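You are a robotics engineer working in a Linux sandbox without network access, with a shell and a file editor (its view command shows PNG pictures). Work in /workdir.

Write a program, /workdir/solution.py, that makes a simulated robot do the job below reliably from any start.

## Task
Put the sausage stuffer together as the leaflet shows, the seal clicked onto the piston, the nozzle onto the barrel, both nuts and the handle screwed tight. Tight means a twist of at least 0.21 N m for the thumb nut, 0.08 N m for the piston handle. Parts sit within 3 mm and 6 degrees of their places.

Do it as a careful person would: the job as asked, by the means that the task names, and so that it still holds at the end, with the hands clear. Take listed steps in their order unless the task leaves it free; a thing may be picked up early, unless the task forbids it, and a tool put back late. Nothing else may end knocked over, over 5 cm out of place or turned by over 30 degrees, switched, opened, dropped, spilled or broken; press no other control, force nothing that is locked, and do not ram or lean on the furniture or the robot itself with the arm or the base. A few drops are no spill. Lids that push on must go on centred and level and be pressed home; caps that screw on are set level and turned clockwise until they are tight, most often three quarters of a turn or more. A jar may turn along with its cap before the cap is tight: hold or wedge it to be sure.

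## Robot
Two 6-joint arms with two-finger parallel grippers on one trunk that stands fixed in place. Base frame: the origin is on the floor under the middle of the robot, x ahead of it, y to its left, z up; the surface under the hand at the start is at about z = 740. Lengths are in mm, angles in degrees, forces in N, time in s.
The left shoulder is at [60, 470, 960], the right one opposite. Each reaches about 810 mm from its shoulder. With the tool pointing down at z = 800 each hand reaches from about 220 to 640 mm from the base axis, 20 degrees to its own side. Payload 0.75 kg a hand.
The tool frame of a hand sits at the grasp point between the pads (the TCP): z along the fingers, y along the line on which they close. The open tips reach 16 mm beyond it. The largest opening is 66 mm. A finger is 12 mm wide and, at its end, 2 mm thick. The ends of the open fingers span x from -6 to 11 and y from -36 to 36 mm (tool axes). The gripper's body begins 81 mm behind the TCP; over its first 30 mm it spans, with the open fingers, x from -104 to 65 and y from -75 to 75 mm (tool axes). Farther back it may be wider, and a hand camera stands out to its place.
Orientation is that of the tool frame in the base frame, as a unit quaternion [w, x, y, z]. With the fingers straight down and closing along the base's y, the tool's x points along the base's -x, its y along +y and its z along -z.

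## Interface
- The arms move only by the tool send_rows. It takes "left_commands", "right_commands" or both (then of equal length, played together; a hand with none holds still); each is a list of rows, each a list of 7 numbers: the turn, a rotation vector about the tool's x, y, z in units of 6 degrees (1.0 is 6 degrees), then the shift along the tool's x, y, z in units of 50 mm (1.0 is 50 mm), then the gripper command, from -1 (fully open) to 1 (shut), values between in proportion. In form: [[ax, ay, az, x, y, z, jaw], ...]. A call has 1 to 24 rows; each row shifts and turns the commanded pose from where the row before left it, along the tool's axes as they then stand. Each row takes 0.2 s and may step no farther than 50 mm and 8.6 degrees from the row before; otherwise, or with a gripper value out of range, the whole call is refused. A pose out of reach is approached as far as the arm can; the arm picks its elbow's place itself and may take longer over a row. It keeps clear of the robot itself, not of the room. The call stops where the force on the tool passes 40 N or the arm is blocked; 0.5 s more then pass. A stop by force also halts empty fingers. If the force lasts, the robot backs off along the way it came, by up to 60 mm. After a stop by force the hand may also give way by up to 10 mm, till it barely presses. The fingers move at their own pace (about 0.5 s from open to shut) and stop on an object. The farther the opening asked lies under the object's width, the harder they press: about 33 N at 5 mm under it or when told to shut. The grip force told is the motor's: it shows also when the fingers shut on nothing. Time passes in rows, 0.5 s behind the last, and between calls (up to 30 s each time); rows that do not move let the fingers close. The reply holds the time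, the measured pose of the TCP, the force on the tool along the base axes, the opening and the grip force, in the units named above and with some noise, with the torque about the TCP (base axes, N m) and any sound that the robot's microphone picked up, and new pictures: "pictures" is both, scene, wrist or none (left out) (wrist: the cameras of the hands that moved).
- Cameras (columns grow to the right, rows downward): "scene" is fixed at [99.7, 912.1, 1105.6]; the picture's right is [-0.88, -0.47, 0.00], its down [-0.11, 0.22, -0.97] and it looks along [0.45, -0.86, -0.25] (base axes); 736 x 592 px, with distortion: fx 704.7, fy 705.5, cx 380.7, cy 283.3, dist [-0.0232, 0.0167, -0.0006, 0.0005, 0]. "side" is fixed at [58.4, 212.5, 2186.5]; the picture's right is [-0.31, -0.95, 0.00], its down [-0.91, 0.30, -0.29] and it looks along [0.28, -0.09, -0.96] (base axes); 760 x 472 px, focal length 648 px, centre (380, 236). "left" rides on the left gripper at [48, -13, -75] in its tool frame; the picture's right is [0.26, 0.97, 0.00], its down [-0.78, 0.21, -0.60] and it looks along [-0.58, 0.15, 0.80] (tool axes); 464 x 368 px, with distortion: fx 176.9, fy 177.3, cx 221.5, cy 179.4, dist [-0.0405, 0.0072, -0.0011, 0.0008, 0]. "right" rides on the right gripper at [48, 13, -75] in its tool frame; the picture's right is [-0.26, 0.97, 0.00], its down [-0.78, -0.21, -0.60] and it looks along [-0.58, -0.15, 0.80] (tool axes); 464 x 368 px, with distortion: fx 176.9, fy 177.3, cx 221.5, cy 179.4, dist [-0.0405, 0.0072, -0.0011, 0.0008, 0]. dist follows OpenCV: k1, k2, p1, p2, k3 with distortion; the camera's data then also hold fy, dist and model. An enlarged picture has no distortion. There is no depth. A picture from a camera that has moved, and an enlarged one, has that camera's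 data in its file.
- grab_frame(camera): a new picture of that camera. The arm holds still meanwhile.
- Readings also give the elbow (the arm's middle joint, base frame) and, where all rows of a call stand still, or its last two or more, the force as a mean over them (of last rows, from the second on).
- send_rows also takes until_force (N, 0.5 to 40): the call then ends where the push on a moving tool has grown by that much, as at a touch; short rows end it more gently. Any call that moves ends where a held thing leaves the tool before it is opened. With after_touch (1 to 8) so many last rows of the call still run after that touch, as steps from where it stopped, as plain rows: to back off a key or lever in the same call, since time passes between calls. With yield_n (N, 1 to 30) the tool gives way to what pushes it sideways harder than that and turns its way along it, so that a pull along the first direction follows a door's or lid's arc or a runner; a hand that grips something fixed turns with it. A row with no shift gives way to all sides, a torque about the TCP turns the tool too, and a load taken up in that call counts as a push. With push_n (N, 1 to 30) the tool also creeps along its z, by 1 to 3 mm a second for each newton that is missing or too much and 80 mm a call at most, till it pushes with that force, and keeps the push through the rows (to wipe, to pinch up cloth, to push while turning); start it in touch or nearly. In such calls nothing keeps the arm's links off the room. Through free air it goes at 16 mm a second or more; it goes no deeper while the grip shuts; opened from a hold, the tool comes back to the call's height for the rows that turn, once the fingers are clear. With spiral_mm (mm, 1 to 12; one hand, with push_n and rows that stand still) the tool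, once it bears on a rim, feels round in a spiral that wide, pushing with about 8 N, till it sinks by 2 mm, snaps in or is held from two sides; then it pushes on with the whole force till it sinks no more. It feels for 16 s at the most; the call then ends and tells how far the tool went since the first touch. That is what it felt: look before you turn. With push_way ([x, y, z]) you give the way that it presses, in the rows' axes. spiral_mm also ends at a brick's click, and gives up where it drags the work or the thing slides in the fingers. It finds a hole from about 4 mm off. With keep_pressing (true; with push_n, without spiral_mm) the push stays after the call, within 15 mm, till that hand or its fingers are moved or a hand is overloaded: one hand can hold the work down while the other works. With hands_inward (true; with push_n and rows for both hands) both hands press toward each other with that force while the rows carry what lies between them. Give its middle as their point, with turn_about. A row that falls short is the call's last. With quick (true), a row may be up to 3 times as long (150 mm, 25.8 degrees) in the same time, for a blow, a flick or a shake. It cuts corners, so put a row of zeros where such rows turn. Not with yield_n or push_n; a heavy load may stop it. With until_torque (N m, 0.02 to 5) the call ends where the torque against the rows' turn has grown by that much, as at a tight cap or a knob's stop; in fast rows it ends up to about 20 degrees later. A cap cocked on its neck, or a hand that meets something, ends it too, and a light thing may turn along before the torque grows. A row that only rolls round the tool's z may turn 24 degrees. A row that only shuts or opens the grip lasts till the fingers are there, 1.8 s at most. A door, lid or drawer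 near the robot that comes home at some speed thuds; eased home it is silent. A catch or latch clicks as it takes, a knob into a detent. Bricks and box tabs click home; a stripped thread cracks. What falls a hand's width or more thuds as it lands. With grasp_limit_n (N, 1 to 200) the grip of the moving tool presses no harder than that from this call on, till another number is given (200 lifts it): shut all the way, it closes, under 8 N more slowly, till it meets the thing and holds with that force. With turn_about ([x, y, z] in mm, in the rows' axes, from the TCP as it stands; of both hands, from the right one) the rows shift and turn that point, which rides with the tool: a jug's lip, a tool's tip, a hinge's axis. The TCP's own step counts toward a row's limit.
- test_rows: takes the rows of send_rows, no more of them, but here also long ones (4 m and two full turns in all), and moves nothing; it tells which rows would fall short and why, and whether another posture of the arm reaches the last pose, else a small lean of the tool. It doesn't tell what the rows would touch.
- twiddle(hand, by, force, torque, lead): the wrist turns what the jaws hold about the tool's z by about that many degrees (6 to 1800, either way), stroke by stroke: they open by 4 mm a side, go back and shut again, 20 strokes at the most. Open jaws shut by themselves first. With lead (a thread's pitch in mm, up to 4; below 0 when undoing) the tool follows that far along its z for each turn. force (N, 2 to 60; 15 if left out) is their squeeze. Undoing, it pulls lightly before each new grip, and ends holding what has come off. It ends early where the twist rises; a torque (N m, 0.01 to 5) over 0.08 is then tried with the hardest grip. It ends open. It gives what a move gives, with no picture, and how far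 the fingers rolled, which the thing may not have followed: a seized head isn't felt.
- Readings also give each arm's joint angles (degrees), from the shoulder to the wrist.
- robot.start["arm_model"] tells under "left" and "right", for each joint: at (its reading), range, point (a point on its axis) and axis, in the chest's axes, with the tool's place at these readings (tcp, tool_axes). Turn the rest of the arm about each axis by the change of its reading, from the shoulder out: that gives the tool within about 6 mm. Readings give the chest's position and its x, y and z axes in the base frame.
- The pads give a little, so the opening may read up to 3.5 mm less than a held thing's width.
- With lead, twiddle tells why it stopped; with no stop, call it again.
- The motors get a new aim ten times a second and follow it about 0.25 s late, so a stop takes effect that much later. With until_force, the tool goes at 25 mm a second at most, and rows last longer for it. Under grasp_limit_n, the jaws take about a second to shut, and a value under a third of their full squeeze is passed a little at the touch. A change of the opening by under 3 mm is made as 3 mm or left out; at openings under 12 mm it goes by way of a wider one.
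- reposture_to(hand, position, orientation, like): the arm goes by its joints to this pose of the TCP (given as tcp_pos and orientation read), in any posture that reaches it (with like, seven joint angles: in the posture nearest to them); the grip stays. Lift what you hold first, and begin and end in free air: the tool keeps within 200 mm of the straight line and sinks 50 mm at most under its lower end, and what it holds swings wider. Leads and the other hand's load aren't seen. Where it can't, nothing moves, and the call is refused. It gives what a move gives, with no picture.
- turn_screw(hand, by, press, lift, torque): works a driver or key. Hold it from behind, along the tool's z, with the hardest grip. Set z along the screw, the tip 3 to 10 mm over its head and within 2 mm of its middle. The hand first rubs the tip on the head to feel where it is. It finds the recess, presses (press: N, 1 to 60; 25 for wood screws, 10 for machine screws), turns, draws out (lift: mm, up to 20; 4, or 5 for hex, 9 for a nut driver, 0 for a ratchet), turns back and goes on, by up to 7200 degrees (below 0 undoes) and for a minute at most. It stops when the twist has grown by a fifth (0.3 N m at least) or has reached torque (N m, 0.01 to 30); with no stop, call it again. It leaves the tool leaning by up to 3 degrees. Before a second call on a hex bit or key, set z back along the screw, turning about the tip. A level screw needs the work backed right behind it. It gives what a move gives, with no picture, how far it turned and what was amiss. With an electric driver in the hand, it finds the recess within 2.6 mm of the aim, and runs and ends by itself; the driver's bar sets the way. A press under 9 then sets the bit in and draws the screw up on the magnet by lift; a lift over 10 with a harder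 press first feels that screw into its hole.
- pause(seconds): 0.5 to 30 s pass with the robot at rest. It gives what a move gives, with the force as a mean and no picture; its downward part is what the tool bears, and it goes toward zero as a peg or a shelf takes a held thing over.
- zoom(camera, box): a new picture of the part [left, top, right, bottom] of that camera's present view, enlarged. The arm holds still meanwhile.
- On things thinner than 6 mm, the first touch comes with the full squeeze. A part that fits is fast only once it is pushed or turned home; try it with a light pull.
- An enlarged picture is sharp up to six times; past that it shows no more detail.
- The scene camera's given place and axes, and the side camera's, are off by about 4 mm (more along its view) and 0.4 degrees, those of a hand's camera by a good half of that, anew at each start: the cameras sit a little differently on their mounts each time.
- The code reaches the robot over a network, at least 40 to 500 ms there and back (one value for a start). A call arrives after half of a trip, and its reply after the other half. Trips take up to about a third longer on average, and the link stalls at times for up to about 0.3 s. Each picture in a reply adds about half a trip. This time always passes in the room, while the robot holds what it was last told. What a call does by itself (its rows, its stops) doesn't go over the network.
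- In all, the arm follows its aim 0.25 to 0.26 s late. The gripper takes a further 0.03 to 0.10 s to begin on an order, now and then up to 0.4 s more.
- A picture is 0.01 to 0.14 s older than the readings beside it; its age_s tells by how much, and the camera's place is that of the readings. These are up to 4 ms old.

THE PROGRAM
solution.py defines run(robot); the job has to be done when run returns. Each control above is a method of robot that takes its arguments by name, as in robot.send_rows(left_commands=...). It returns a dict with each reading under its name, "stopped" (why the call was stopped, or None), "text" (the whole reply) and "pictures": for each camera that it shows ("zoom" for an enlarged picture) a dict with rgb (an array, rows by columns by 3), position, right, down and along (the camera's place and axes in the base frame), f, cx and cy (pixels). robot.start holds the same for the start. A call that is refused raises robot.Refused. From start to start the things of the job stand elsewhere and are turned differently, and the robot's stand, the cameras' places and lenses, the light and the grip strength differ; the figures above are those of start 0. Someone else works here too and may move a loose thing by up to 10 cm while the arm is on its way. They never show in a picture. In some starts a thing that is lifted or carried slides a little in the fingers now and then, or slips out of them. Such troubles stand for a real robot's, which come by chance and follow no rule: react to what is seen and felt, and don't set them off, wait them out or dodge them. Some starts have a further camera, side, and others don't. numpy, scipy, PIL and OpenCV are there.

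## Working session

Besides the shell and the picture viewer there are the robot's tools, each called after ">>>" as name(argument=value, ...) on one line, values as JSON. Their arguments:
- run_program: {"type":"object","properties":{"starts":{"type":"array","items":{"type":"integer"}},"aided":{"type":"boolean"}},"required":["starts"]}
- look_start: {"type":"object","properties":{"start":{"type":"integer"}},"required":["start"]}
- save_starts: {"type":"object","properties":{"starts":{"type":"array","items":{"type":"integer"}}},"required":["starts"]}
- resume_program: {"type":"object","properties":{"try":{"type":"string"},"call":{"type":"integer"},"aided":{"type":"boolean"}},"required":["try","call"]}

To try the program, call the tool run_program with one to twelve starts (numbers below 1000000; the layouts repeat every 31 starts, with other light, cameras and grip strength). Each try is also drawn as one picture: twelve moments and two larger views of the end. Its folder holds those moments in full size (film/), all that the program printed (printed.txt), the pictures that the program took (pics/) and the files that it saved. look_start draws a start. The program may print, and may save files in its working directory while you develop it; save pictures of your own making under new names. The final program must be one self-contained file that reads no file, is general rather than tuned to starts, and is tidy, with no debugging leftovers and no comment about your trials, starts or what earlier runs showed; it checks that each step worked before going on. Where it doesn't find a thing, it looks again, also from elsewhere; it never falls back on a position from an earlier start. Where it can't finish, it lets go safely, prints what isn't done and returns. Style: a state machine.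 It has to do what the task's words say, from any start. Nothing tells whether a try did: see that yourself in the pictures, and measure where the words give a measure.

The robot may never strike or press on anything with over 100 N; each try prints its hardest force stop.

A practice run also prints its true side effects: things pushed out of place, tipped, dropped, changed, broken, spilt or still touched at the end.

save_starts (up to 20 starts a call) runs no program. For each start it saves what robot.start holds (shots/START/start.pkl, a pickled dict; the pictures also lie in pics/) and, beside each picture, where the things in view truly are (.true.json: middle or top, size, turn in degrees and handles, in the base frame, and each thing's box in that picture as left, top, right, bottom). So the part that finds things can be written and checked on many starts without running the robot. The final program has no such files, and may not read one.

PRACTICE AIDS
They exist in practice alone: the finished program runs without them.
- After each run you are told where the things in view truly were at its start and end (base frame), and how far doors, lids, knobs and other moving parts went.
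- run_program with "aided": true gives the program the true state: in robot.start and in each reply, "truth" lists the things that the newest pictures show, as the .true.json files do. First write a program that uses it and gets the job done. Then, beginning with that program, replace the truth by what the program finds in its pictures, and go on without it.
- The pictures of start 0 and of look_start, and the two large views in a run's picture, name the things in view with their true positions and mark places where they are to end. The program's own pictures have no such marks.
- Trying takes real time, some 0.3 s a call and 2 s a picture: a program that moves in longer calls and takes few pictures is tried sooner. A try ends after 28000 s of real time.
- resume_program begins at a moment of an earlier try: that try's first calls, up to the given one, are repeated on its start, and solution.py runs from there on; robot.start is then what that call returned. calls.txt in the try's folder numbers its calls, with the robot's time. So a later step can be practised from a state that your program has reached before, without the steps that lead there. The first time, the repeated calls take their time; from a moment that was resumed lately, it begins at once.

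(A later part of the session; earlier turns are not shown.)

```bash
cd /workdir && wc -l src/*.py && cat src/job.py
```

```text
   230 src/arm.py
    66 src/dev.py
   162 src/drag.py
   194 src/find.py
   219 src/fitting.py
   157 src/hands.py
   174 src/harness.py
   386 src/job.py
   205 src/kin.py
   115 src/parts.py
    49 src/parts0.py
   262 src/plan.py
   188 src/rig.py
   175 src/room.py
   101 src/route.py
   218 src/see.py
   123 src/see0.py
   103 src/shapes.py
   225 src/world.py
  3352 total
from fitting import *

# ------------------------------------------------------- the state machine

STATE_OF = {"barrel": "BARREL", "nozzle": "NOZZLE", "seal": "SEAL", "piston": "PISTON", "bridge": "BRIDGE",
            NUTS[0]: "NUT", NUTS[1]: "NUT", "handle": "HANDLE"}
BESIDE = {"left": ("barrel", "nozzle", NUTS[0]), "right": ("piston", "bridge", "seal", "handle", NUTS[1])}
MIDDLE = region((440, 0), (130, 230))
WHOLE_TABLE = [region((420, y), (220, 170)) for y in (0, 300, -300, 520, -520)]
MOST_TROUBLES, MOST_DRAGS = 16, 9


class OutOfReach(NoWay):
    """A part can't be brought to its seat with the base where it is."""


class Job(Hands):
    """Each state does one step, checks it, and returns the next state."""

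    def __init__(self, robot):
        super().__init__(robot)
        self.done, self.troubles, self.drags, self.surveyed = set(), Counter(), 0, False
        self.states = {"SURVEY": self.survey, "BASE": self.site_base, "BARREL": self.fit_barrel,
                       "NOZZLE": self.fit_nozzle, "SEAL": self.fit_seal, "PISTON": self.fit_piston,
                       "BRIDGE": self.fit_bridge, "NUT": self.fit_screw, "HANDLE": self.fit_screw,
                       "CHECK": self.check, "RECOVER": self.recover, "GIVE UP": self.give_up}

    def run(self, state="SURVEY"):
        while state != "END":
            print(state)
            try:
                state = self.states[state]()
            except Exception as trouble:
                print("trouble:", trouble)
                state = self.after_trouble(state, trouble)
        print("not done: " + ", ".join(self.todo) if self.todo else "the stuffer is together")

    def after_trouble(self, state, trouble):
        self.troubles[state] += 1
        if state == "GIVE UP":
            return "END"
        self.world.dead_ends += getattr(trouble, "dead_ends", ())
        if self.troubles[state] > 6 or sum(self.troubles.values()) > MOST_TROUBLES:
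            return "GIVE UP"
        return "BASE" if isinstance(trouble, OutOfReach) and state != "BASE" and self.troubles[state] % 2 else "RECOVER"

    @property
    def todo(self):
        return [name for name in LOOSE_PARTS if name not in self.done]

    def next_step(self, finished=None):
        if finished:
            self.done.add(finished)
            self.world.dead_ends = []
        return STATE_OF[self.todo[0]] if self.todo else "CHECK"

    # Finding things

    def search(self, names, areas, any_way_up=False):
        """Look in the given areas first, then all over the table."""
        for area, views in [(area, 3) for area in areas] + [(area, 2) for area in WHOLE_TABLE]:
            if self.find(names, area, views, any_way_up):
                return
            any_way_up = True
        raise Trouble("not found: " + ", ".join(name for name in names if name not in self.world.parts))

    def calibrate(self, hand):
        """Learn an arm's errors from the base and from its own fingers."""
        points, earlier = ball(self.world.pose("base")[:3, 3] + 50 * UP, 110), []
        self.look(hand, [hand])
        while len(earlier) < 4 and self.overview(points, None, earlier, [hand]):
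            if self.look(hand, ["base"]):
                return
            earlier.append(self.arms[hand].pose)
        self.world.forget("base")
        raise Trouble(f"the {hand} camera doesn't see the base")

    def survey(self):
        world = self.world
        for hand, arm in self.arms.items():
            self.withdraw(hand, max(TABLE + 300 - arm.pose[2, 3], 1), up=True)
        for hand in sorted(SIDE, key=lambda hand: -SIDE[hand] * self.arms[hand].pose[1, 3]):
            self.park(hand)
        if "base" not in world.parts:
            self.scan("scene", ["base"], MIDDLE, cover(MIDDLE, 110), False)
            self.search(["base"], [MIDDLE])
        for hand, side in SIDE.items():
            self.calibrate(hand)
            tray = hand + " tray"
            if not self.find([tray], region(world.pose("base")[:2, 3] + (-35, 340 * side), (100, 85)), 4):
                raise Trouble(f"the {tray} is not found")
            self.find(BESIDE[hand], region(world.pose(tray)[:2, 3] - (10, 45 * side), (190, 205)))
        self.search(LOOSE_PARTS, [region(world.pose("base")[:2, 3], (200, 220))])
        self.surveyed = True
        return "BASE"

    # Placing the base

    def site_base(self):
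        for hand, arm in self.arms.items():
            if arm.holding:
                self.put_away(hand)
        _, goal, drag = Siting(self.world).plan() if self.drags < MOST_DRAGS else (None, None, None)
        if drag is None:
            return self.next_step()
        self.drags += 1
        for name in drag.blockers[:1]:
            swept = self.world
            for k, T in enumerate([*drag.move.way[::3], drag.move.way[-1], goal]):
                swept = swept.imagine(f"{k} base", T)
            moves = Planner(self.world.imagine("base", goal)).moves(name, 3, Planner(self.world), Planner(swept).spots(name))
            if not moves:
                raise NoWay(f"the {name} can't be moved out of the base's way")
            self.relay(name, moves[0])
        if not drag.blockers:
            self.drag(drag)
        return "BASE"

    # Fitting the parts

    def bring(self, name):
        """Fetch a part, by way of other places if need be, and hold it before its seat."""
        for hand, arm in self.arms.items():
            if arm.holding and (arm.holding != name or self.troubles[STATE_OF[name]] % 2 == 0):
                self.put_away(hand)
        for _ in range(8):
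            try:
                insertion = self.carry_on(name) if self.holder(name) else self.fetch(name)
            except OutOfReach:
                raise
            except NoWay as trouble:
                print("planning again:", trouble)
                self.world.dead_ends += trouble.dead_ends
                continue
            if insertion:
                return insertion
        raise Trouble(f"the {name} could not be fetched")

    def fetch(self, name):
        """Make the first move with a part. If it sits part way in its seat, it is only taken hold of."""
        world, moves = self.world, Planner(self.world).moves(name)
        if not moves:
            raise OutOfReach(f"the {name} can't be brought to its place")
        if len(moves) > 1:
            return self.relay(name, moves[0])
        if not is_within(world, name, JOINTS[kind_of(name)].entry):
            return self.take(name, moves[0])
        self.take(name, moves[0], 0)
        return Insertion(self, moves[0].hand, nearest_seat(world, name))

    def carry_on(self, name):
        """Carry a held part to its seat, or put it down if the hand can't take it there."""
        world, hand, joint, planner = self.world, self.holder(name), JOINTS[kind_of(name)], Planner(self.world)
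        ways = planner.ways_in(name)
        wound = -SIDE[hand] * world.postures(hand, ways[:, -1] @ inv(world.locals[name]))[:, 5]
        way = planner.onward(hand, ways, joint.mating, np.nan_to_num(wound + 160) / 25 * (kind_of(name) in SCREWS))
        if way is None or (kind_of(name) in SCREWS and tilt_of(world.locals[name]) < 155):
            return self.put_away(hand)
        insertion = Insertion(self, hand, inv(world.pose(joint.target)) @ way[-1])
        insertion.arrive()
        return insertion

    def is_seated(self, name):
        """See whether a part sits in its place."""
        world, joint = self.world, JOINTS[kind_of(name)]
        world.loosen(name, (1.5, 1.5, 2, 1, 1, 2))
        needed = np.maximum(joint.precision, (0.7, 0.7, 0.8, 1, 1, 1))
        seen = self.measure(name, joint.target, np.eye(4), needed, free=self.free_hands())
        return seen and is_within(world, name, 2.5)

    def leave(self, insertion, distance=50.0):
        """Let go of a fitted part and check it."""
        world, name = self.world, insertion.name
        self.let_go(insertion.hand, insertion.joint.target)
        self.withdraw(insertion.hand, distance)
        world.put(name, insertion.seat, EXACT, insertion.joint.target)
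        world.loosen("base", 0.5 * np.array(NUDGED))
        if not (self.is_seated(name) or self.is_seated(name)):
            world.attach(name, None)
            raise Trouble(f"the {name} is not in its seat")
        return self.next_step(name)

    def fit_barrel(self):
        insertion = self.bring("barrel")
        insertion.enter(insertion.joint.entry)
        insertion.sink(3)
        return self.leave(insertion)

    def fit_nozzle(self):
        insertion = self.bring("nozzle")
        insertion.enter(insertion.joint.entry)
        snaps = self.snaps
        for down in (0.2, 0.5):
            for force in (5, 10, 13, 16, 19, 22, 25):
                if self.snaps == snaps and insertion.height > -4:
                    insertion.push(0, force, down * force)
            insertion.arm.push(insertion.arm.pose)
            if self.snaps > snaps:
                return self.leave(insertion)
            self.world.loosen("base", NUDGED)
            self.check_load(insertion.hand)
            insertion.measure(0, (0.7, 0.7, 0.7, 99, 1, 1))
        insertion.arm.push(insertion.tool(insertion.joint.entry + 10))
        raise Trouble("the nozzle does not click on")

    def fit_seal(self):
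        world = self.world
        if not is_mounted(world, "seal"):
            insertion = self.bring("seal")
            insertion.line_up(insertion.joint.entry)
            insertion.arm.glide(insertion.tool(22), 10)
            self.check_load(insertion.hand)
            insertion.line_up(3, (0.4, 0.4, 0.5, 0.7, 0.7, 99))
            insertion.push(0)
            self.let_go(insertion.hand, "piston", 8)
            insertion.arm.glide(shift(z=15) @ insertion.arm.pose)
            self.withdraw(insertion.hand)
            world.put("seal", shift(z=FLANGE + 1.5) @ rz(yaw_of(world.locals["seal"])), (1.5, 1.5, 4, 4, 4, 1), "piston")
        for _ in range(3):
            if self.press_seal():
                return self.next_step("seal")
        raise Trouble("the seal does not click on")

    def see_seal(self):
        """Check that the seal lies round the piston's head. Returns its height there."""
        world = self.world
        world.loosen("piston", (1.5, 1.5, 0.1, 0.1, 0.1, 2))
        world.loosen("seal", (0.5, 0.5, 1.5, 1, 1, 0.1))
        near = ball(apply(world.pose("piston"), (0, 0, HUB_TOP)), 50)
        seen = self.measure("seal", "piston", np.eye(4), (0.4, 0.4, 0.3, 0.7, 0.7, 99), near, self.free_hands())
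        if not seen or np.linalg.norm(world.locals["seal"][:2, 3]) > 4:
            world.attach("seal", None)
            raise Trouble("the seal is not on the piston")
        return world.locals["seal"][2, 3]

    def press_seal(self):
        """Press the seal down with both fingertips. Returns whether it clicked home."""
        world, snaps = self.world, self.snaps
        self.see_seal()
        move = Planner(world).take("seal", [g._replace(cost=RANDOM.uniform(0, 1)) for g in SEAL_PRESSES])
        if move is None:
            raise NoWay("there is no room to press the seal")
        arm = self.arms[move.hand]

        def tool(height):
            seal = shift(z=FLANGE + height - PRESS_GAP) @ rz(yaw_of(world.locals["seal"]))
            return world.pose("piston") @ seal @ move.grasp.pose

        self.park(OTHER[move.hand])
        self.go(move.hand, tool(22) @ shift(z=-BACK_OFF), move.grasp.opening)
        self.look(move.hand, ["piston", "seal"], ball(apply(world.pose("piston"), (0, 0, 40)), 60))
        arm.glide(tool(20))
        self.look(move.hand, ["piston", "seal"], ball(apply(world.pose("piston"), (0, 0, HUB_TOP)), 45))
        arm.settle(tool(14), 1, loose=UP)
        arm.push(tool(6))
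        arm.settle(tool(5), 0.8, loose=UP, tries=3)
        for force in (0, 6, 12, 17, 22, 26):
            if self.snaps == snaps:
                arm.push(tool(0), -force * UP)
        arm.push(tool(22))
        self.withdraw(move.hand)
        return self.see_seal() < FLANGE + (1.5 if self.snaps > snaps else 0.4)

    def fit_piston(self):
        insertion = self.bring("piston")
        insertion.enter(insertion.joint.entry)
        insertion.sink(5)
        return self.leave(insertion)

    def fit_bridge(self):
        insertion = self.bring("bridge")
        seat = insertion.seat
        rod = apply(self.world.relative("piston", "base")[0], (0, 0, ROD_TOP))
        insertion.seat = shift(rod[0], rod[1]) @ seat
        insertion.line_up(insertion.joint.entry)
        insertion.enter(rod[2] - POST_SHOULDER)
        insertion.seat = seat
        insertion.enter(STUD_TOP - POST_SHOULDER, (0.35, 0.35, 1, 0.5, 0.5, 0.25))
        insertion.sink(3)
        return self.leave(insertion, 70)

    def fit_screw(self):
        world, name = self.world, self.todo[0]
        screw = SCREWS[kind_of(name)]
        if not self.holder(name) and is_within(world, name, JOINTS[kind_of(name)].entry + 2):
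            world.attach(name, JOINTS[kind_of(name)].target)
            move = Planner(world).take(name, GRASPS[kind_of(name)], back_off=HOVER)
            if move is None:
                raise OutOfReach(f"the {name} can't be reached on its stud")
            self.park(OTHER[move.hand])
            self.go(move.hand, world.pose(name) @ move.grasp.pose @ shift(z=-26), screw.opening)
            screwing = Screwing(self, move.hand, name)
        else:
            insertion = self.bring(name)
            insertion.start_thread()
            self.let_go(insertion.hand, insertion.joint.target)
            insertion.arm.jaws(screw.opening)
            screwing = Screwing(self, insertion.hand, name)
            screwing.advance(0)
        world.screwing = screwing.hand
        screwing.run_down()
        screwing.tighten()
        world.screwing = None
        if not is_within(world, name, 2.5):
            raise Trouble(f"the {name} is tight, but not in its place")
        return self.next_step(name)

    def check(self):
        """Look the finished stuffer over, and take the hands away."""
        for name in ("nozzle", "bridge", *NUTS, "handle"):
            if not (self.is_seated(name) or self.is_seated(name)):
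                self.done.discard(name)
                raise Trouble(f"the {name} is not in its place any more")
        for hand in SIDE:
            self.park(hand)
        return "END"

    # Troubles

    def clear_hands(self):
        """Open the empty hands, and take both away from the work."""
        for arm in self.arms.values():
            arm.push(arm.pose)
            if not arm.holding and arm.width < 1:
                arm.jaws(arm.opening + 10)
        self.world.screwing = None
        for hand, arm in self.arms.items():
            if Room(self.world, hand).clearance(arm.q, arm.opening, arm.load) < 15:
                self.withdraw(hand, up=bool(arm.holding))
        for hand in sorted(SIDE, key=lambda hand: -SIDE[hand] * self.arms[hand].pose[1, 3]):
            self.park(hand)

    def review(self, name):
        """Look whether a part is where the model has it, and forget it if it is not."""
        world, earlier = self.world, []
        points = ball(apply(world.pose(name), MESH[kind_of(name)].middle), MESH[kind_of(name)].radius + 20)
        for camera in [*self.free_hands(), "scene", None, None]:
            if camera is None:
                camera = self.overview(points, None, earlier) or "scene"
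                earlier += [self.arms[camera].pose] if camera in SIDE else []
            elif self.visible(camera, points).mean() < 0.6:
                continue
            fit = self.look(camera, [name], slack=(2, 2, 2, 2, 2, 20) if world.parents[name] else SHOVED).get(name)
            if fit and fit.score > SURE:
                return
        world.forget(name)

    def find_in_seat(self, name):
        """Look whether a part that was lost near its seat has come to lie in it or over it."""
        world, joint = self.world, JOINTS.get(kind_of(name))
        if joint is None or joint.target not in world.parts:
            return False
        (out, beside, _), last = misfit(world, name), world.locals[name]
        if beside < 25 and -30 < out < joint.entry + 60:
            low, high = (-9, 3) if name == "seal" else (0, np.clip(out, 4, joint.entry))
            world.put(name, frame((low + high) / 2 * joint.out) @ nearest_seat(world, name),
                      np.r_[1 + (high - low) / 3 * joint.out, 1.5, 1.5, 1.5], joint.target)
            self.review(name)
        if name not in world.parts:
            world.locals[name] = last
        return name in world.parts

    def recover(self):
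        """Clear the hands, see where everything is, and go on with the first step that is not done."""
        world = self.world
        self.clear_hands()
        if not self.surveyed:
            return "SURVEY"
        for name in ("base", *self.todo):
            if name in world.parts and not self.holder(name):
                self.review(name)
            if name not in world.parts and world.parents[name] is None and not self.find_in_seat(name):
                self.search([name], [region(world.locals[name][:3, 3], (140, 140))], name != "base")
        return self.next_step() if self.done else "BASE"

    def give_up(self):
        self.clear_hands()
        for hand, arm in self.arms.items():
            if arm.holding:
                self.put_away(hand)
                self.park(hand)
        return "END"


def run(robot):
    Job(robot).run()
```

```bash
cd /workdir && cat src/fitting.py src/hands.py
```

```text
from hands import *

# ------------------------------------------------------ fitting and screwing

Screw = namedtuple("Screw", "landmark caught grip period rise opening squeeze press snug tight")
# The part that it is seen against, the height at which its thread has caught, the TCP's height over the thread's
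# mouth, the turn between two grips, how far the fingers rise to turn back, their opening, their squeeze and push (N),
# the growth in twist that ends a stroke, and the twist to read when tight, the wrist's friction included (N m).
SCREWS = {"nut": Screw("base", 6, 22, 60, 0, 44, 15, 0, 0.15, 0.45),
          "handle": Screw("bridge", 3.5, 24, 180, 26, 46, HARDEST, 10, 0.1, 0.24)}
PITCH, WRIST_RANGE = 1.25, 158.0


def nearest_seat(world, name):
    T = world.relative(name, JOINTS[kind_of(name)].target)[0]
    return min(JOINTS[kind_of(name)].seats, key=lambda seat: np.linalg.norm(untwist(inv(seat) @ T)))


def misfit(world, name):
    """How far a part is out of its nearest seat and beside it (mm), and how much askew (degrees)."""
    joint, seat = JOINTS[kind_of(name)], nearest_seat(world, name)
    T = world.relative(name, joint.target)[0]
    off, askew = (T - seat)[:3, 3], untwist(inv(seat) @ T)[3:][np.array(joint.precision[3:]) < 90]
    return off @ joint.out, np.linalg.norm(cross(off, joint.out)), np.linalg.norm(askew)


def is_within(world, name, distance):
    """Whether a part is in line with its seat, and no farther out of it than that."""
    out, beside, askew = misfit(world, name)
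    return -6 < out < distance and beside < 6 and askew < 7


class Insertion:
    """A held part on its way into a seat. Heights are distances out of the seat."""

    def __init__(self, hands, hand, seat):
        self.hands, self.world, self.hand, self.arm, self.seat = hands, hands.world, hand, hands.arms[hand], seat
        self.name = self.arm.holding
        self.joint = JOINTS[kind_of(self.name)]

    def place(self, height):
        return self.world.pose(self.joint.target) @ frame(height * self.joint.out) @ self.seat

    def tool(self, height, spin=0.0):
        return self.place(height) @ rz(spin) @ inv(self.world.relative(self.name, self.hand)[0])

    @property
    def height(self):
        return (self.world.relative(self.name, self.joint.target)[0] - self.seat)[:3, 3] @ self.joint.out

    @property
    def inward(self):
        return -self.world.pose(self.joint.target)[:3, :3] @ self.joint.out

    def arrive(self):
        """Carry the part to just outside its seat, and make sure on the way that the target is still there."""
        hands, hover = self.hands, self.joint.entry + HOVER
        hands.go_near(self.hand, [shift(z=rise) @ self.tool(hover) for rise in (110, 70, 35, 0)])
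        hands.check_load(self.hand)
        if not hands.measure(self.joint.target, self.hand, np.eye(4), (4, 4, 4, 9, 9, 99), free=hands.free_hands()):
            raise Trouble(f"the {self.joint.target} is not where it was")
        hands.go(self.hand, self.tool(hover))
        hands.check_load(self.hand)

    def measure(self, height, precision):
        self.world.loosen(self.name, 0.4 * np.array(CREPT), self.world.pivot(self.name))
        near = ball(self.place(height)[:3, 3], self.joint.span)
        if not self.hands.measure(self.name, self.joint.target, np.eye(4), precision, near, self.hands.free_hands()):
            raise Trouble(f"the {self.name} and the {self.joint.target} can't be seen together")

    def line_up(self, gate, precision=None):
        """Bring the part, by sight, exactly before the place where it meets its target."""
        for gap_left in (10, 5):
            self.arm.glide(self.tool(gate + gap_left))
            self.measure(gate, precision or self.joint.precision)
        self.arm.settle(self.tool(gate + 3), 0.6, self.world.relative(self.name, self.hand)[0][:3, 3], self.inward)

    def push(self, height, force=0.0, down=0.0):
        return self.arm.push(self.tool(height), force * self.inward - down * UP, step=5)

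    def enter(self, gate, precision=None):
        """Line the part up and slip it past the place where it may hang."""
        for attempt in range(4):
            self.line_up(gate, precision)
            self.push(gate - 6, 2)
            if self.height > gate - 3:
                self.push(gate - 6, 6)
            if self.height > gate - 3 and attempt:
                way = self.arm.pose[:3, :3].T @ self.inward
                self.arm.play([self.arm.aim], push_n=6, spiral_mm=3, push_way=[float(x) for x in way])
            if self.height <= gate - 3:
                self.hands.check_load(self.hand)
                if self.height <= gate - 2:
                    return
            self.arm.push(self.tool(gate + 6))
            self.hands.check_load(self.hand)
        raise Trouble(f"the {self.name} won't go onto the {self.joint.target}")

    def sink(self, force):
        """Lower the part onto its seat, and see that it is there."""
        for harder in (1, 2.5):
            self.push(-1, harder * force)
            self.hands.check_load(self.hand)
            if self.height < 2.5:
                self.arm.push(self.arm.pose)
                return
        self.arm.push(self.tool(self.joint.entry + 6))
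        raise Trouble(f"the {self.name} stops short of its seat")

    def start_thread(self):
        """Set a threaded part on its stud and give it the first turn, about the stud's axis."""
        caught = SCREWS[kind_of(self.name)].caught
        self.line_up(self.joint.entry)
        self.push(caught, 3)
        angle, path = 0, [self.arm.q]
        while angle < 280 and -SIDE[self.hand] * path[-1][5] < WRIST_RANGE - 14:
            angle += 7
            try:
                path.append(self.arm.solve(self.tool(caught, -angle), path[-1]))
            except NoWay:
                break
        self.arm.follow(self.arm.claim(path), [3 * self.inward] * len(path))
        self.arm.push(self.arm.pose)


class Screwing:
    """Turns a nut or the handle that sits on its stud down until it is tight."""

    def __init__(self, hands, hand, name):
        self.hands, self.world, self.hand, self.arm, self.name = hands, hands.world, hand, hands.arms[hand], name
        self.joint, self.screw = JOINTS[kind_of(name)], SCREWS[kind_of(name)]
        self.seat = nearest_seat(self.world, name)[:3, 3]

    @property
    def height(self):
        return self.world.locals[self.name][2, 3] - self.seat[2]

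    @property
    def wound(self):
        """The wrist's angle, growing clockwise."""
        return -SIDE[self.hand] * self.arm.q[5]

    def upright(self, rise=0.0):
        """The tool as it is turned now, but squarely over the part."""
        T = self.world.pose(self.name)
        return frame(T[:3, 3] + (self.screw.grip + rise) * UP, swing(self.arm.pose[:3, 2], -UP) @ self.arm.pose[:3, :3])

    def advance(self, angle):
        """Take in that the part has been turned on by an angle."""
        height = max(self.height - angle * PITCH / 360, -0.5)
        T = frame(self.seat + height * UP) @ rz(yaw_of(self.world.locals[self.name]) - angle)
        self.world.put(self.name, T, (0.6, 0.6, 0.8, 1.2, 1.2, 6), self.joint.target)

    def look(self):
        near = ball(self.world.pose(self.name)[:3, 3], 1.3 * self.joint.span)
        if not self.hands.measure(self.name, self.screw.landmark, np.eye(4), (0.8, 0.8, 0.7, 9, 9, 3), near,
                                  self.hands.free_hands()):
            raise Trouble(f"the {self.name} is not on its stud")

    def regrip(self, start, force):
        """Turn the open hand back to about the wrist's angle `start` and grip the part squarely."""
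        arm, screw = self.arm, self.screw
        if screw.rise:
            arm.glide(self.upright(screw.rise))
        square = yaw_of(self.upright()) - yaw_of(self.world.pose(self.name) @ GRASPS[kind_of(self.name)][0].pose)
        arm.roll(start - self.wound + (square - start + self.wound) % screw.period)
        self.look()
        square = yaw_of(self.upright()) - yaw_of(self.world.pose(self.name) @ GRASPS[kind_of(self.name)][0].pose)
        goal = self.upright() @ rz((square + screw.period / 2) % screw.period - screw.period / 2)
        arm.glide(goal)
        arm.settle(goal, 1.0, loose=UP)
        arm.grip(force)
        if abs(arm.opening - GRASPS[kind_of(self.name)][0].width) > 5:
            arm.jaws(screw.opening)
            raise Trouble(f"the fingers did not close on the {self.name}")

    def stroke(self, turning, press):
        """Press, turn by the given function, and let go. Returns what the function does."""
        arm, before = self.arm, self.wound
        if press:
            arm.push(arm.pose, -press * UP)
        result = turning()
        angle = self.wound - before
        arm.push(arm.pose)
        arm.jaws(self.screw.opening)
        self.advance(angle)
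        return result

    def run_down(self):
        """Turn the part lightly until it bears on its seat."""
        jams, low = 0, 0
        for _ in range(int(3600 / max(self.screw.period, 250 - 70 * bool(self.screw.rise))) + 4):
            self.regrip(-WRIST_RANGE, self.screw.squeeze)
            press = max(self.screw.press * (self.height < 2), 3 * (self.height > self.screw.caught))
            low += self.height < 0.3
            free = self.stroke(lambda: self.arm.roll(WRIST_RANGE - self.wound, until_torque=self.screw.snug), press)
            jams += not free
            if (not free and self.height < 1.5) or low > 3:
                return
            if jams > 4:
                break
        raise Trouble(f"the {self.name} does not run down its thread")

    def wrench(self):
        """Turn in small steps until the twist that is read says tight."""
        twists = [0.0]
        while len(twists) < 25 and min(twists[-2:]) < self.screw.tight:
            self.arm.roll(2.5 if twists[-1] > 0.6 * self.screw.tight else 6)
            twists.append(self.arm.torque[2])
        return min(twists[-2:]) >= self.screw.tight

    def tighten(self):
        for _ in range(3):
            self.regrip(-120, HARDEST)
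            if self.stroke(self.wrench, 2 * self.screw.press):
                self.hands.withdraw(self.hand)
                self.look()
                return
        raise Trouble(f"the {self.name} does not get tight")
from find import *

# ---------------------------------------------------- taking and letting go

HARDEST = 200
# The pull on a post that moves the base, across and along the line of the posts, and the lift that eases it (N).
DRAG_FORCES, DRAG_LIFT = np.array([9.0, 15.0, 1.0]), 6.0


class Hands(Finder):
    """Taking, carrying and putting down."""

    def holder(self, name):
        return next((hand for hand, arm in self.arms.items() if arm.holding == name), None)

    def free_hands(self):
        return [hand for hand, arm in self.arms.items() if arm.is_free]

    def go_near(self, hand, goals, opening=None):
        """Travel to the first of some poses that is in reach and clear, or else to the last."""
        arm, room = self.arms[hand], Room(self.world, hand, other_arm=False)
        for T in goals[:-1]:
            q = self.world.postures(hand, T)
            if strain(q) < 12 and room.clearance(q, opening or arm.opening, arm.load, T=T) > 6:
                return self.go(hand, T, opening)
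        return self.go(hand, goals[-1], opening)

    def withdraw(self, hand, distance=50.0, up=False):
        """Move straight out of a tight place by the clearest way: along the fingers if need be, or upwards."""
        arm, room, options = self.arms[hand], Room(self.world, hand), []
        back, inward = -arm.pose[:3, 2], heading(bearing(shoulder(hand) - arm.pose[:3, 3]))
        ways = [UP, UP + back, back] if up else [back, UP + back, UP]
        for k, way in enumerate([*ways, UP + 0.4 * inward, UP + inward]):
            try:
                path = arm.line(frame(distance * unit(way)) @ arm.pose, 10)
            except NoWay:
                continue
            options.append((k - sum(min(room.clearance(q, arm.opening, arm.load), 3) for q in path), k, path))
        if not options or not arm.follow(arm.claim(min(options)[2])):
            raise Trouble(f"the {hand} hand can't draw back")

    def reach_for(self, name, move):
        """Close the fingers on a part, with looks at it on the way."""
        world, hand, grasp, arm = self.world, move.hand, move.grasp, self.arms[move.hand]

        def tool(back):
            return world.pose(name) @ grasp.pose @ shift(z=-back)

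        def watch(slack):
            if not self.look(hand, [name], slack=slack):
                raise Trouble(f"the {name} is not where it was")

        if OTHER[hand] in self.free_hands():
            self.park(OTHER[hand])
        self.go_near(hand, [tool(110), tool(80), tool(BACK_OFF)], grasp.opening)
        watch(SHOVED)
        if not Planner(world).take(name, [grasp], [hand]):
            raise NoWay(f"the {name} can't be taken as planned")
        self.go(hand, tool(BACK_OFF))
        watch(SHOVED)
        arm.glide(tool(28))
        arm.settle(tool(28), 1.5)
        watch(None)
        arm.glide(tool(0), 7)
        arm.settle(tool(0), 0.8)
        arm.grip(HARDEST)
        if abs(arm.opening - grasp.width + 1) > 4 or arm.opening < grasp.width / 2:
            arm.jaws(grasp.opening)
            raise Trouble(f"the fingers did not close on the {name}", (hand, tool(0)))

    def take(self, name, move, lift=40):
        """Pick a part up."""
        world, hand, arm = self.world, move.hand, self.arms[move.hand]
        self.reach_for(name, move)
        held = world.relative(name, hand)[0]
        world.put(name, shift(y=-(held @ move.grasp.pose)[1, 3]) @ held, EXACT, hand)
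        world.loosen(name, (1.2, 0.8, 1.2, 3, 3, 3), world.pivot(name))
        arm.holding, arm.held_width = name, arm.opening
        if lift:
            self.withdraw(hand, lift, up=True)
        self.check_load(hand)

    def check_load(self, hand):
        """See how the held part sits in the fingers now."""
        world, name = self.world, self.arms[hand].holding
        world.loosen(name, CREPT, world.pivot(name))
        if not self.look(hand, [name], slack=SLID):
            world.loosen(name, SLID, world.pivot(name))
            if not self.measure(name, hand, np.eye(4), (1.5, 1.5, 1.5, 9, 9, 9), free=self.free_hands(), slack=SLID):
                raise Trouble(f"the {name} can't be seen in the hand")

    def let_go(self, hand, parent, widest=22.0):
        """Open the fingers as far as there is room for; the part now rests on `parent`."""
        arm = self.arms[hand]
        name, arm.holding = arm.holding, None
        self.world.attach(name, parent)
        room = Room(self.world, hand, table_weight=0)
        widths = [min(arm.opening + more, WIDEST) for more in (8, 12, 17, 22) if more <= widest]
        arm.jaws(max(widths, key=lambda width: room.clearance(arm.q, width) + 0.05 * width))

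    def put_down(self, hand, spot):
        """Set the held part down at a pose on the table or a tray."""
        world, arm, name = self.world, self.arms[hand], self.arms[hand].holding

        def tool(rise):
            return shift(z=rise) @ spot @ inv(world.relative(name, hand)[0])

        self.go(hand, tool(30))
        self.check_load(hand)
        arm.glide(tool(6))
        arm.settle(tool(5), 1.5)
        arm.push(tool(-2), -2 * UP)
        arm.push(arm.pose)
        self.let_go(hand, None)
        self.withdraw(hand)
        world.put(name, spot, EXACT)
        world.loosen(name, (3, 3, 0.3, 0.5, 0.5, 5), world.pivot(name))
        if not self.look(hand, [name], slack=SHOVED):
            raise Trouble(f"the {name} did not stay where it was put")

    def put_away(self, hand):
        """Set the held part down at any free place, if it can be, at one that it can be fitted from."""
        name, planner = self.arms[hand].holding, Planner(self.world)
        spots = planner.spots(name, any_way_up=True)
        extra = np.minimum(planner.prospects(name, spots)[0], 10) + 5 * np.array([rank(T) for T in spots])
        extra += np.linalg.norm(spots[:, :3, 3] - self.arms[hand].pose[:3, 3], axis=1) / 200
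        way = planner.onward(hand, np.stack([shift(z=30) @ spots, spots], 1), extra=extra)
        if way is None:
            raise NoWay(f"there is no place to put the {name} down")
        self.put_down(hand, way[-1])

    def relay(self, name, move):
        self.take(name, move)
        self.put_down(move.hand, move.way[-1])

    def drag(self, drag):
        """Draw the base along by one of its posts."""
        world, hand, arm = self.world, drag.move.hand, self.arms[drag.move.hand]
        planned, post = world.pose("base"), shift(y=drag.post)
        self.reach_for("base", drag.move)
        start, held = world.pose("base"), inv(world.pose("base")) @ arm.pose
        way = start @ inv(planned) @ drag.move.way
        course, path, pulls = (way[-1] @ post - start @ post)[:3, 3], [], []
        for a, b in zip([start, *way], way):
            path += [arm.solve(blend(a, b, s) @ held, path[-1] if path else None) for s in (0.5, 1)]
            pulls += [b[:3, :3] @ (DRAG_FORCES * unit(DRAG_FORCES * (course @ b[:3, :3]))) + DRAG_LIFT * UP] * 2
        arm.follow(path[:1] * 3 + path, [share * pulls[0] for share in (0.3, 0.6, 0.9)] + pulls)
        arm.push(arm.pose)
        reached = arm.pose @ inv(held)
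        middle = apply(reached, post[:3, 3])
        world.put("base", shift(middle[0], middle[1], TABLE) @ rz(yaw_of(reached)) @ inv(post), EXACT)
        world.loosen("base", (3, 3, 0.2, 0.2, 0.2, 3 + len(way)), post)
        arm.jaws(drag.move.grasp.opening)
        self.look("scene", ["base"])
        self.withdraw(hand, 65)
        if not self.measure("base", hand, np.eye(4), (1.5, 1.5, 1.5, 1, 1, 0.7), free=[hand]):
            raise Trouble("the base is not where it was drawn to")
```

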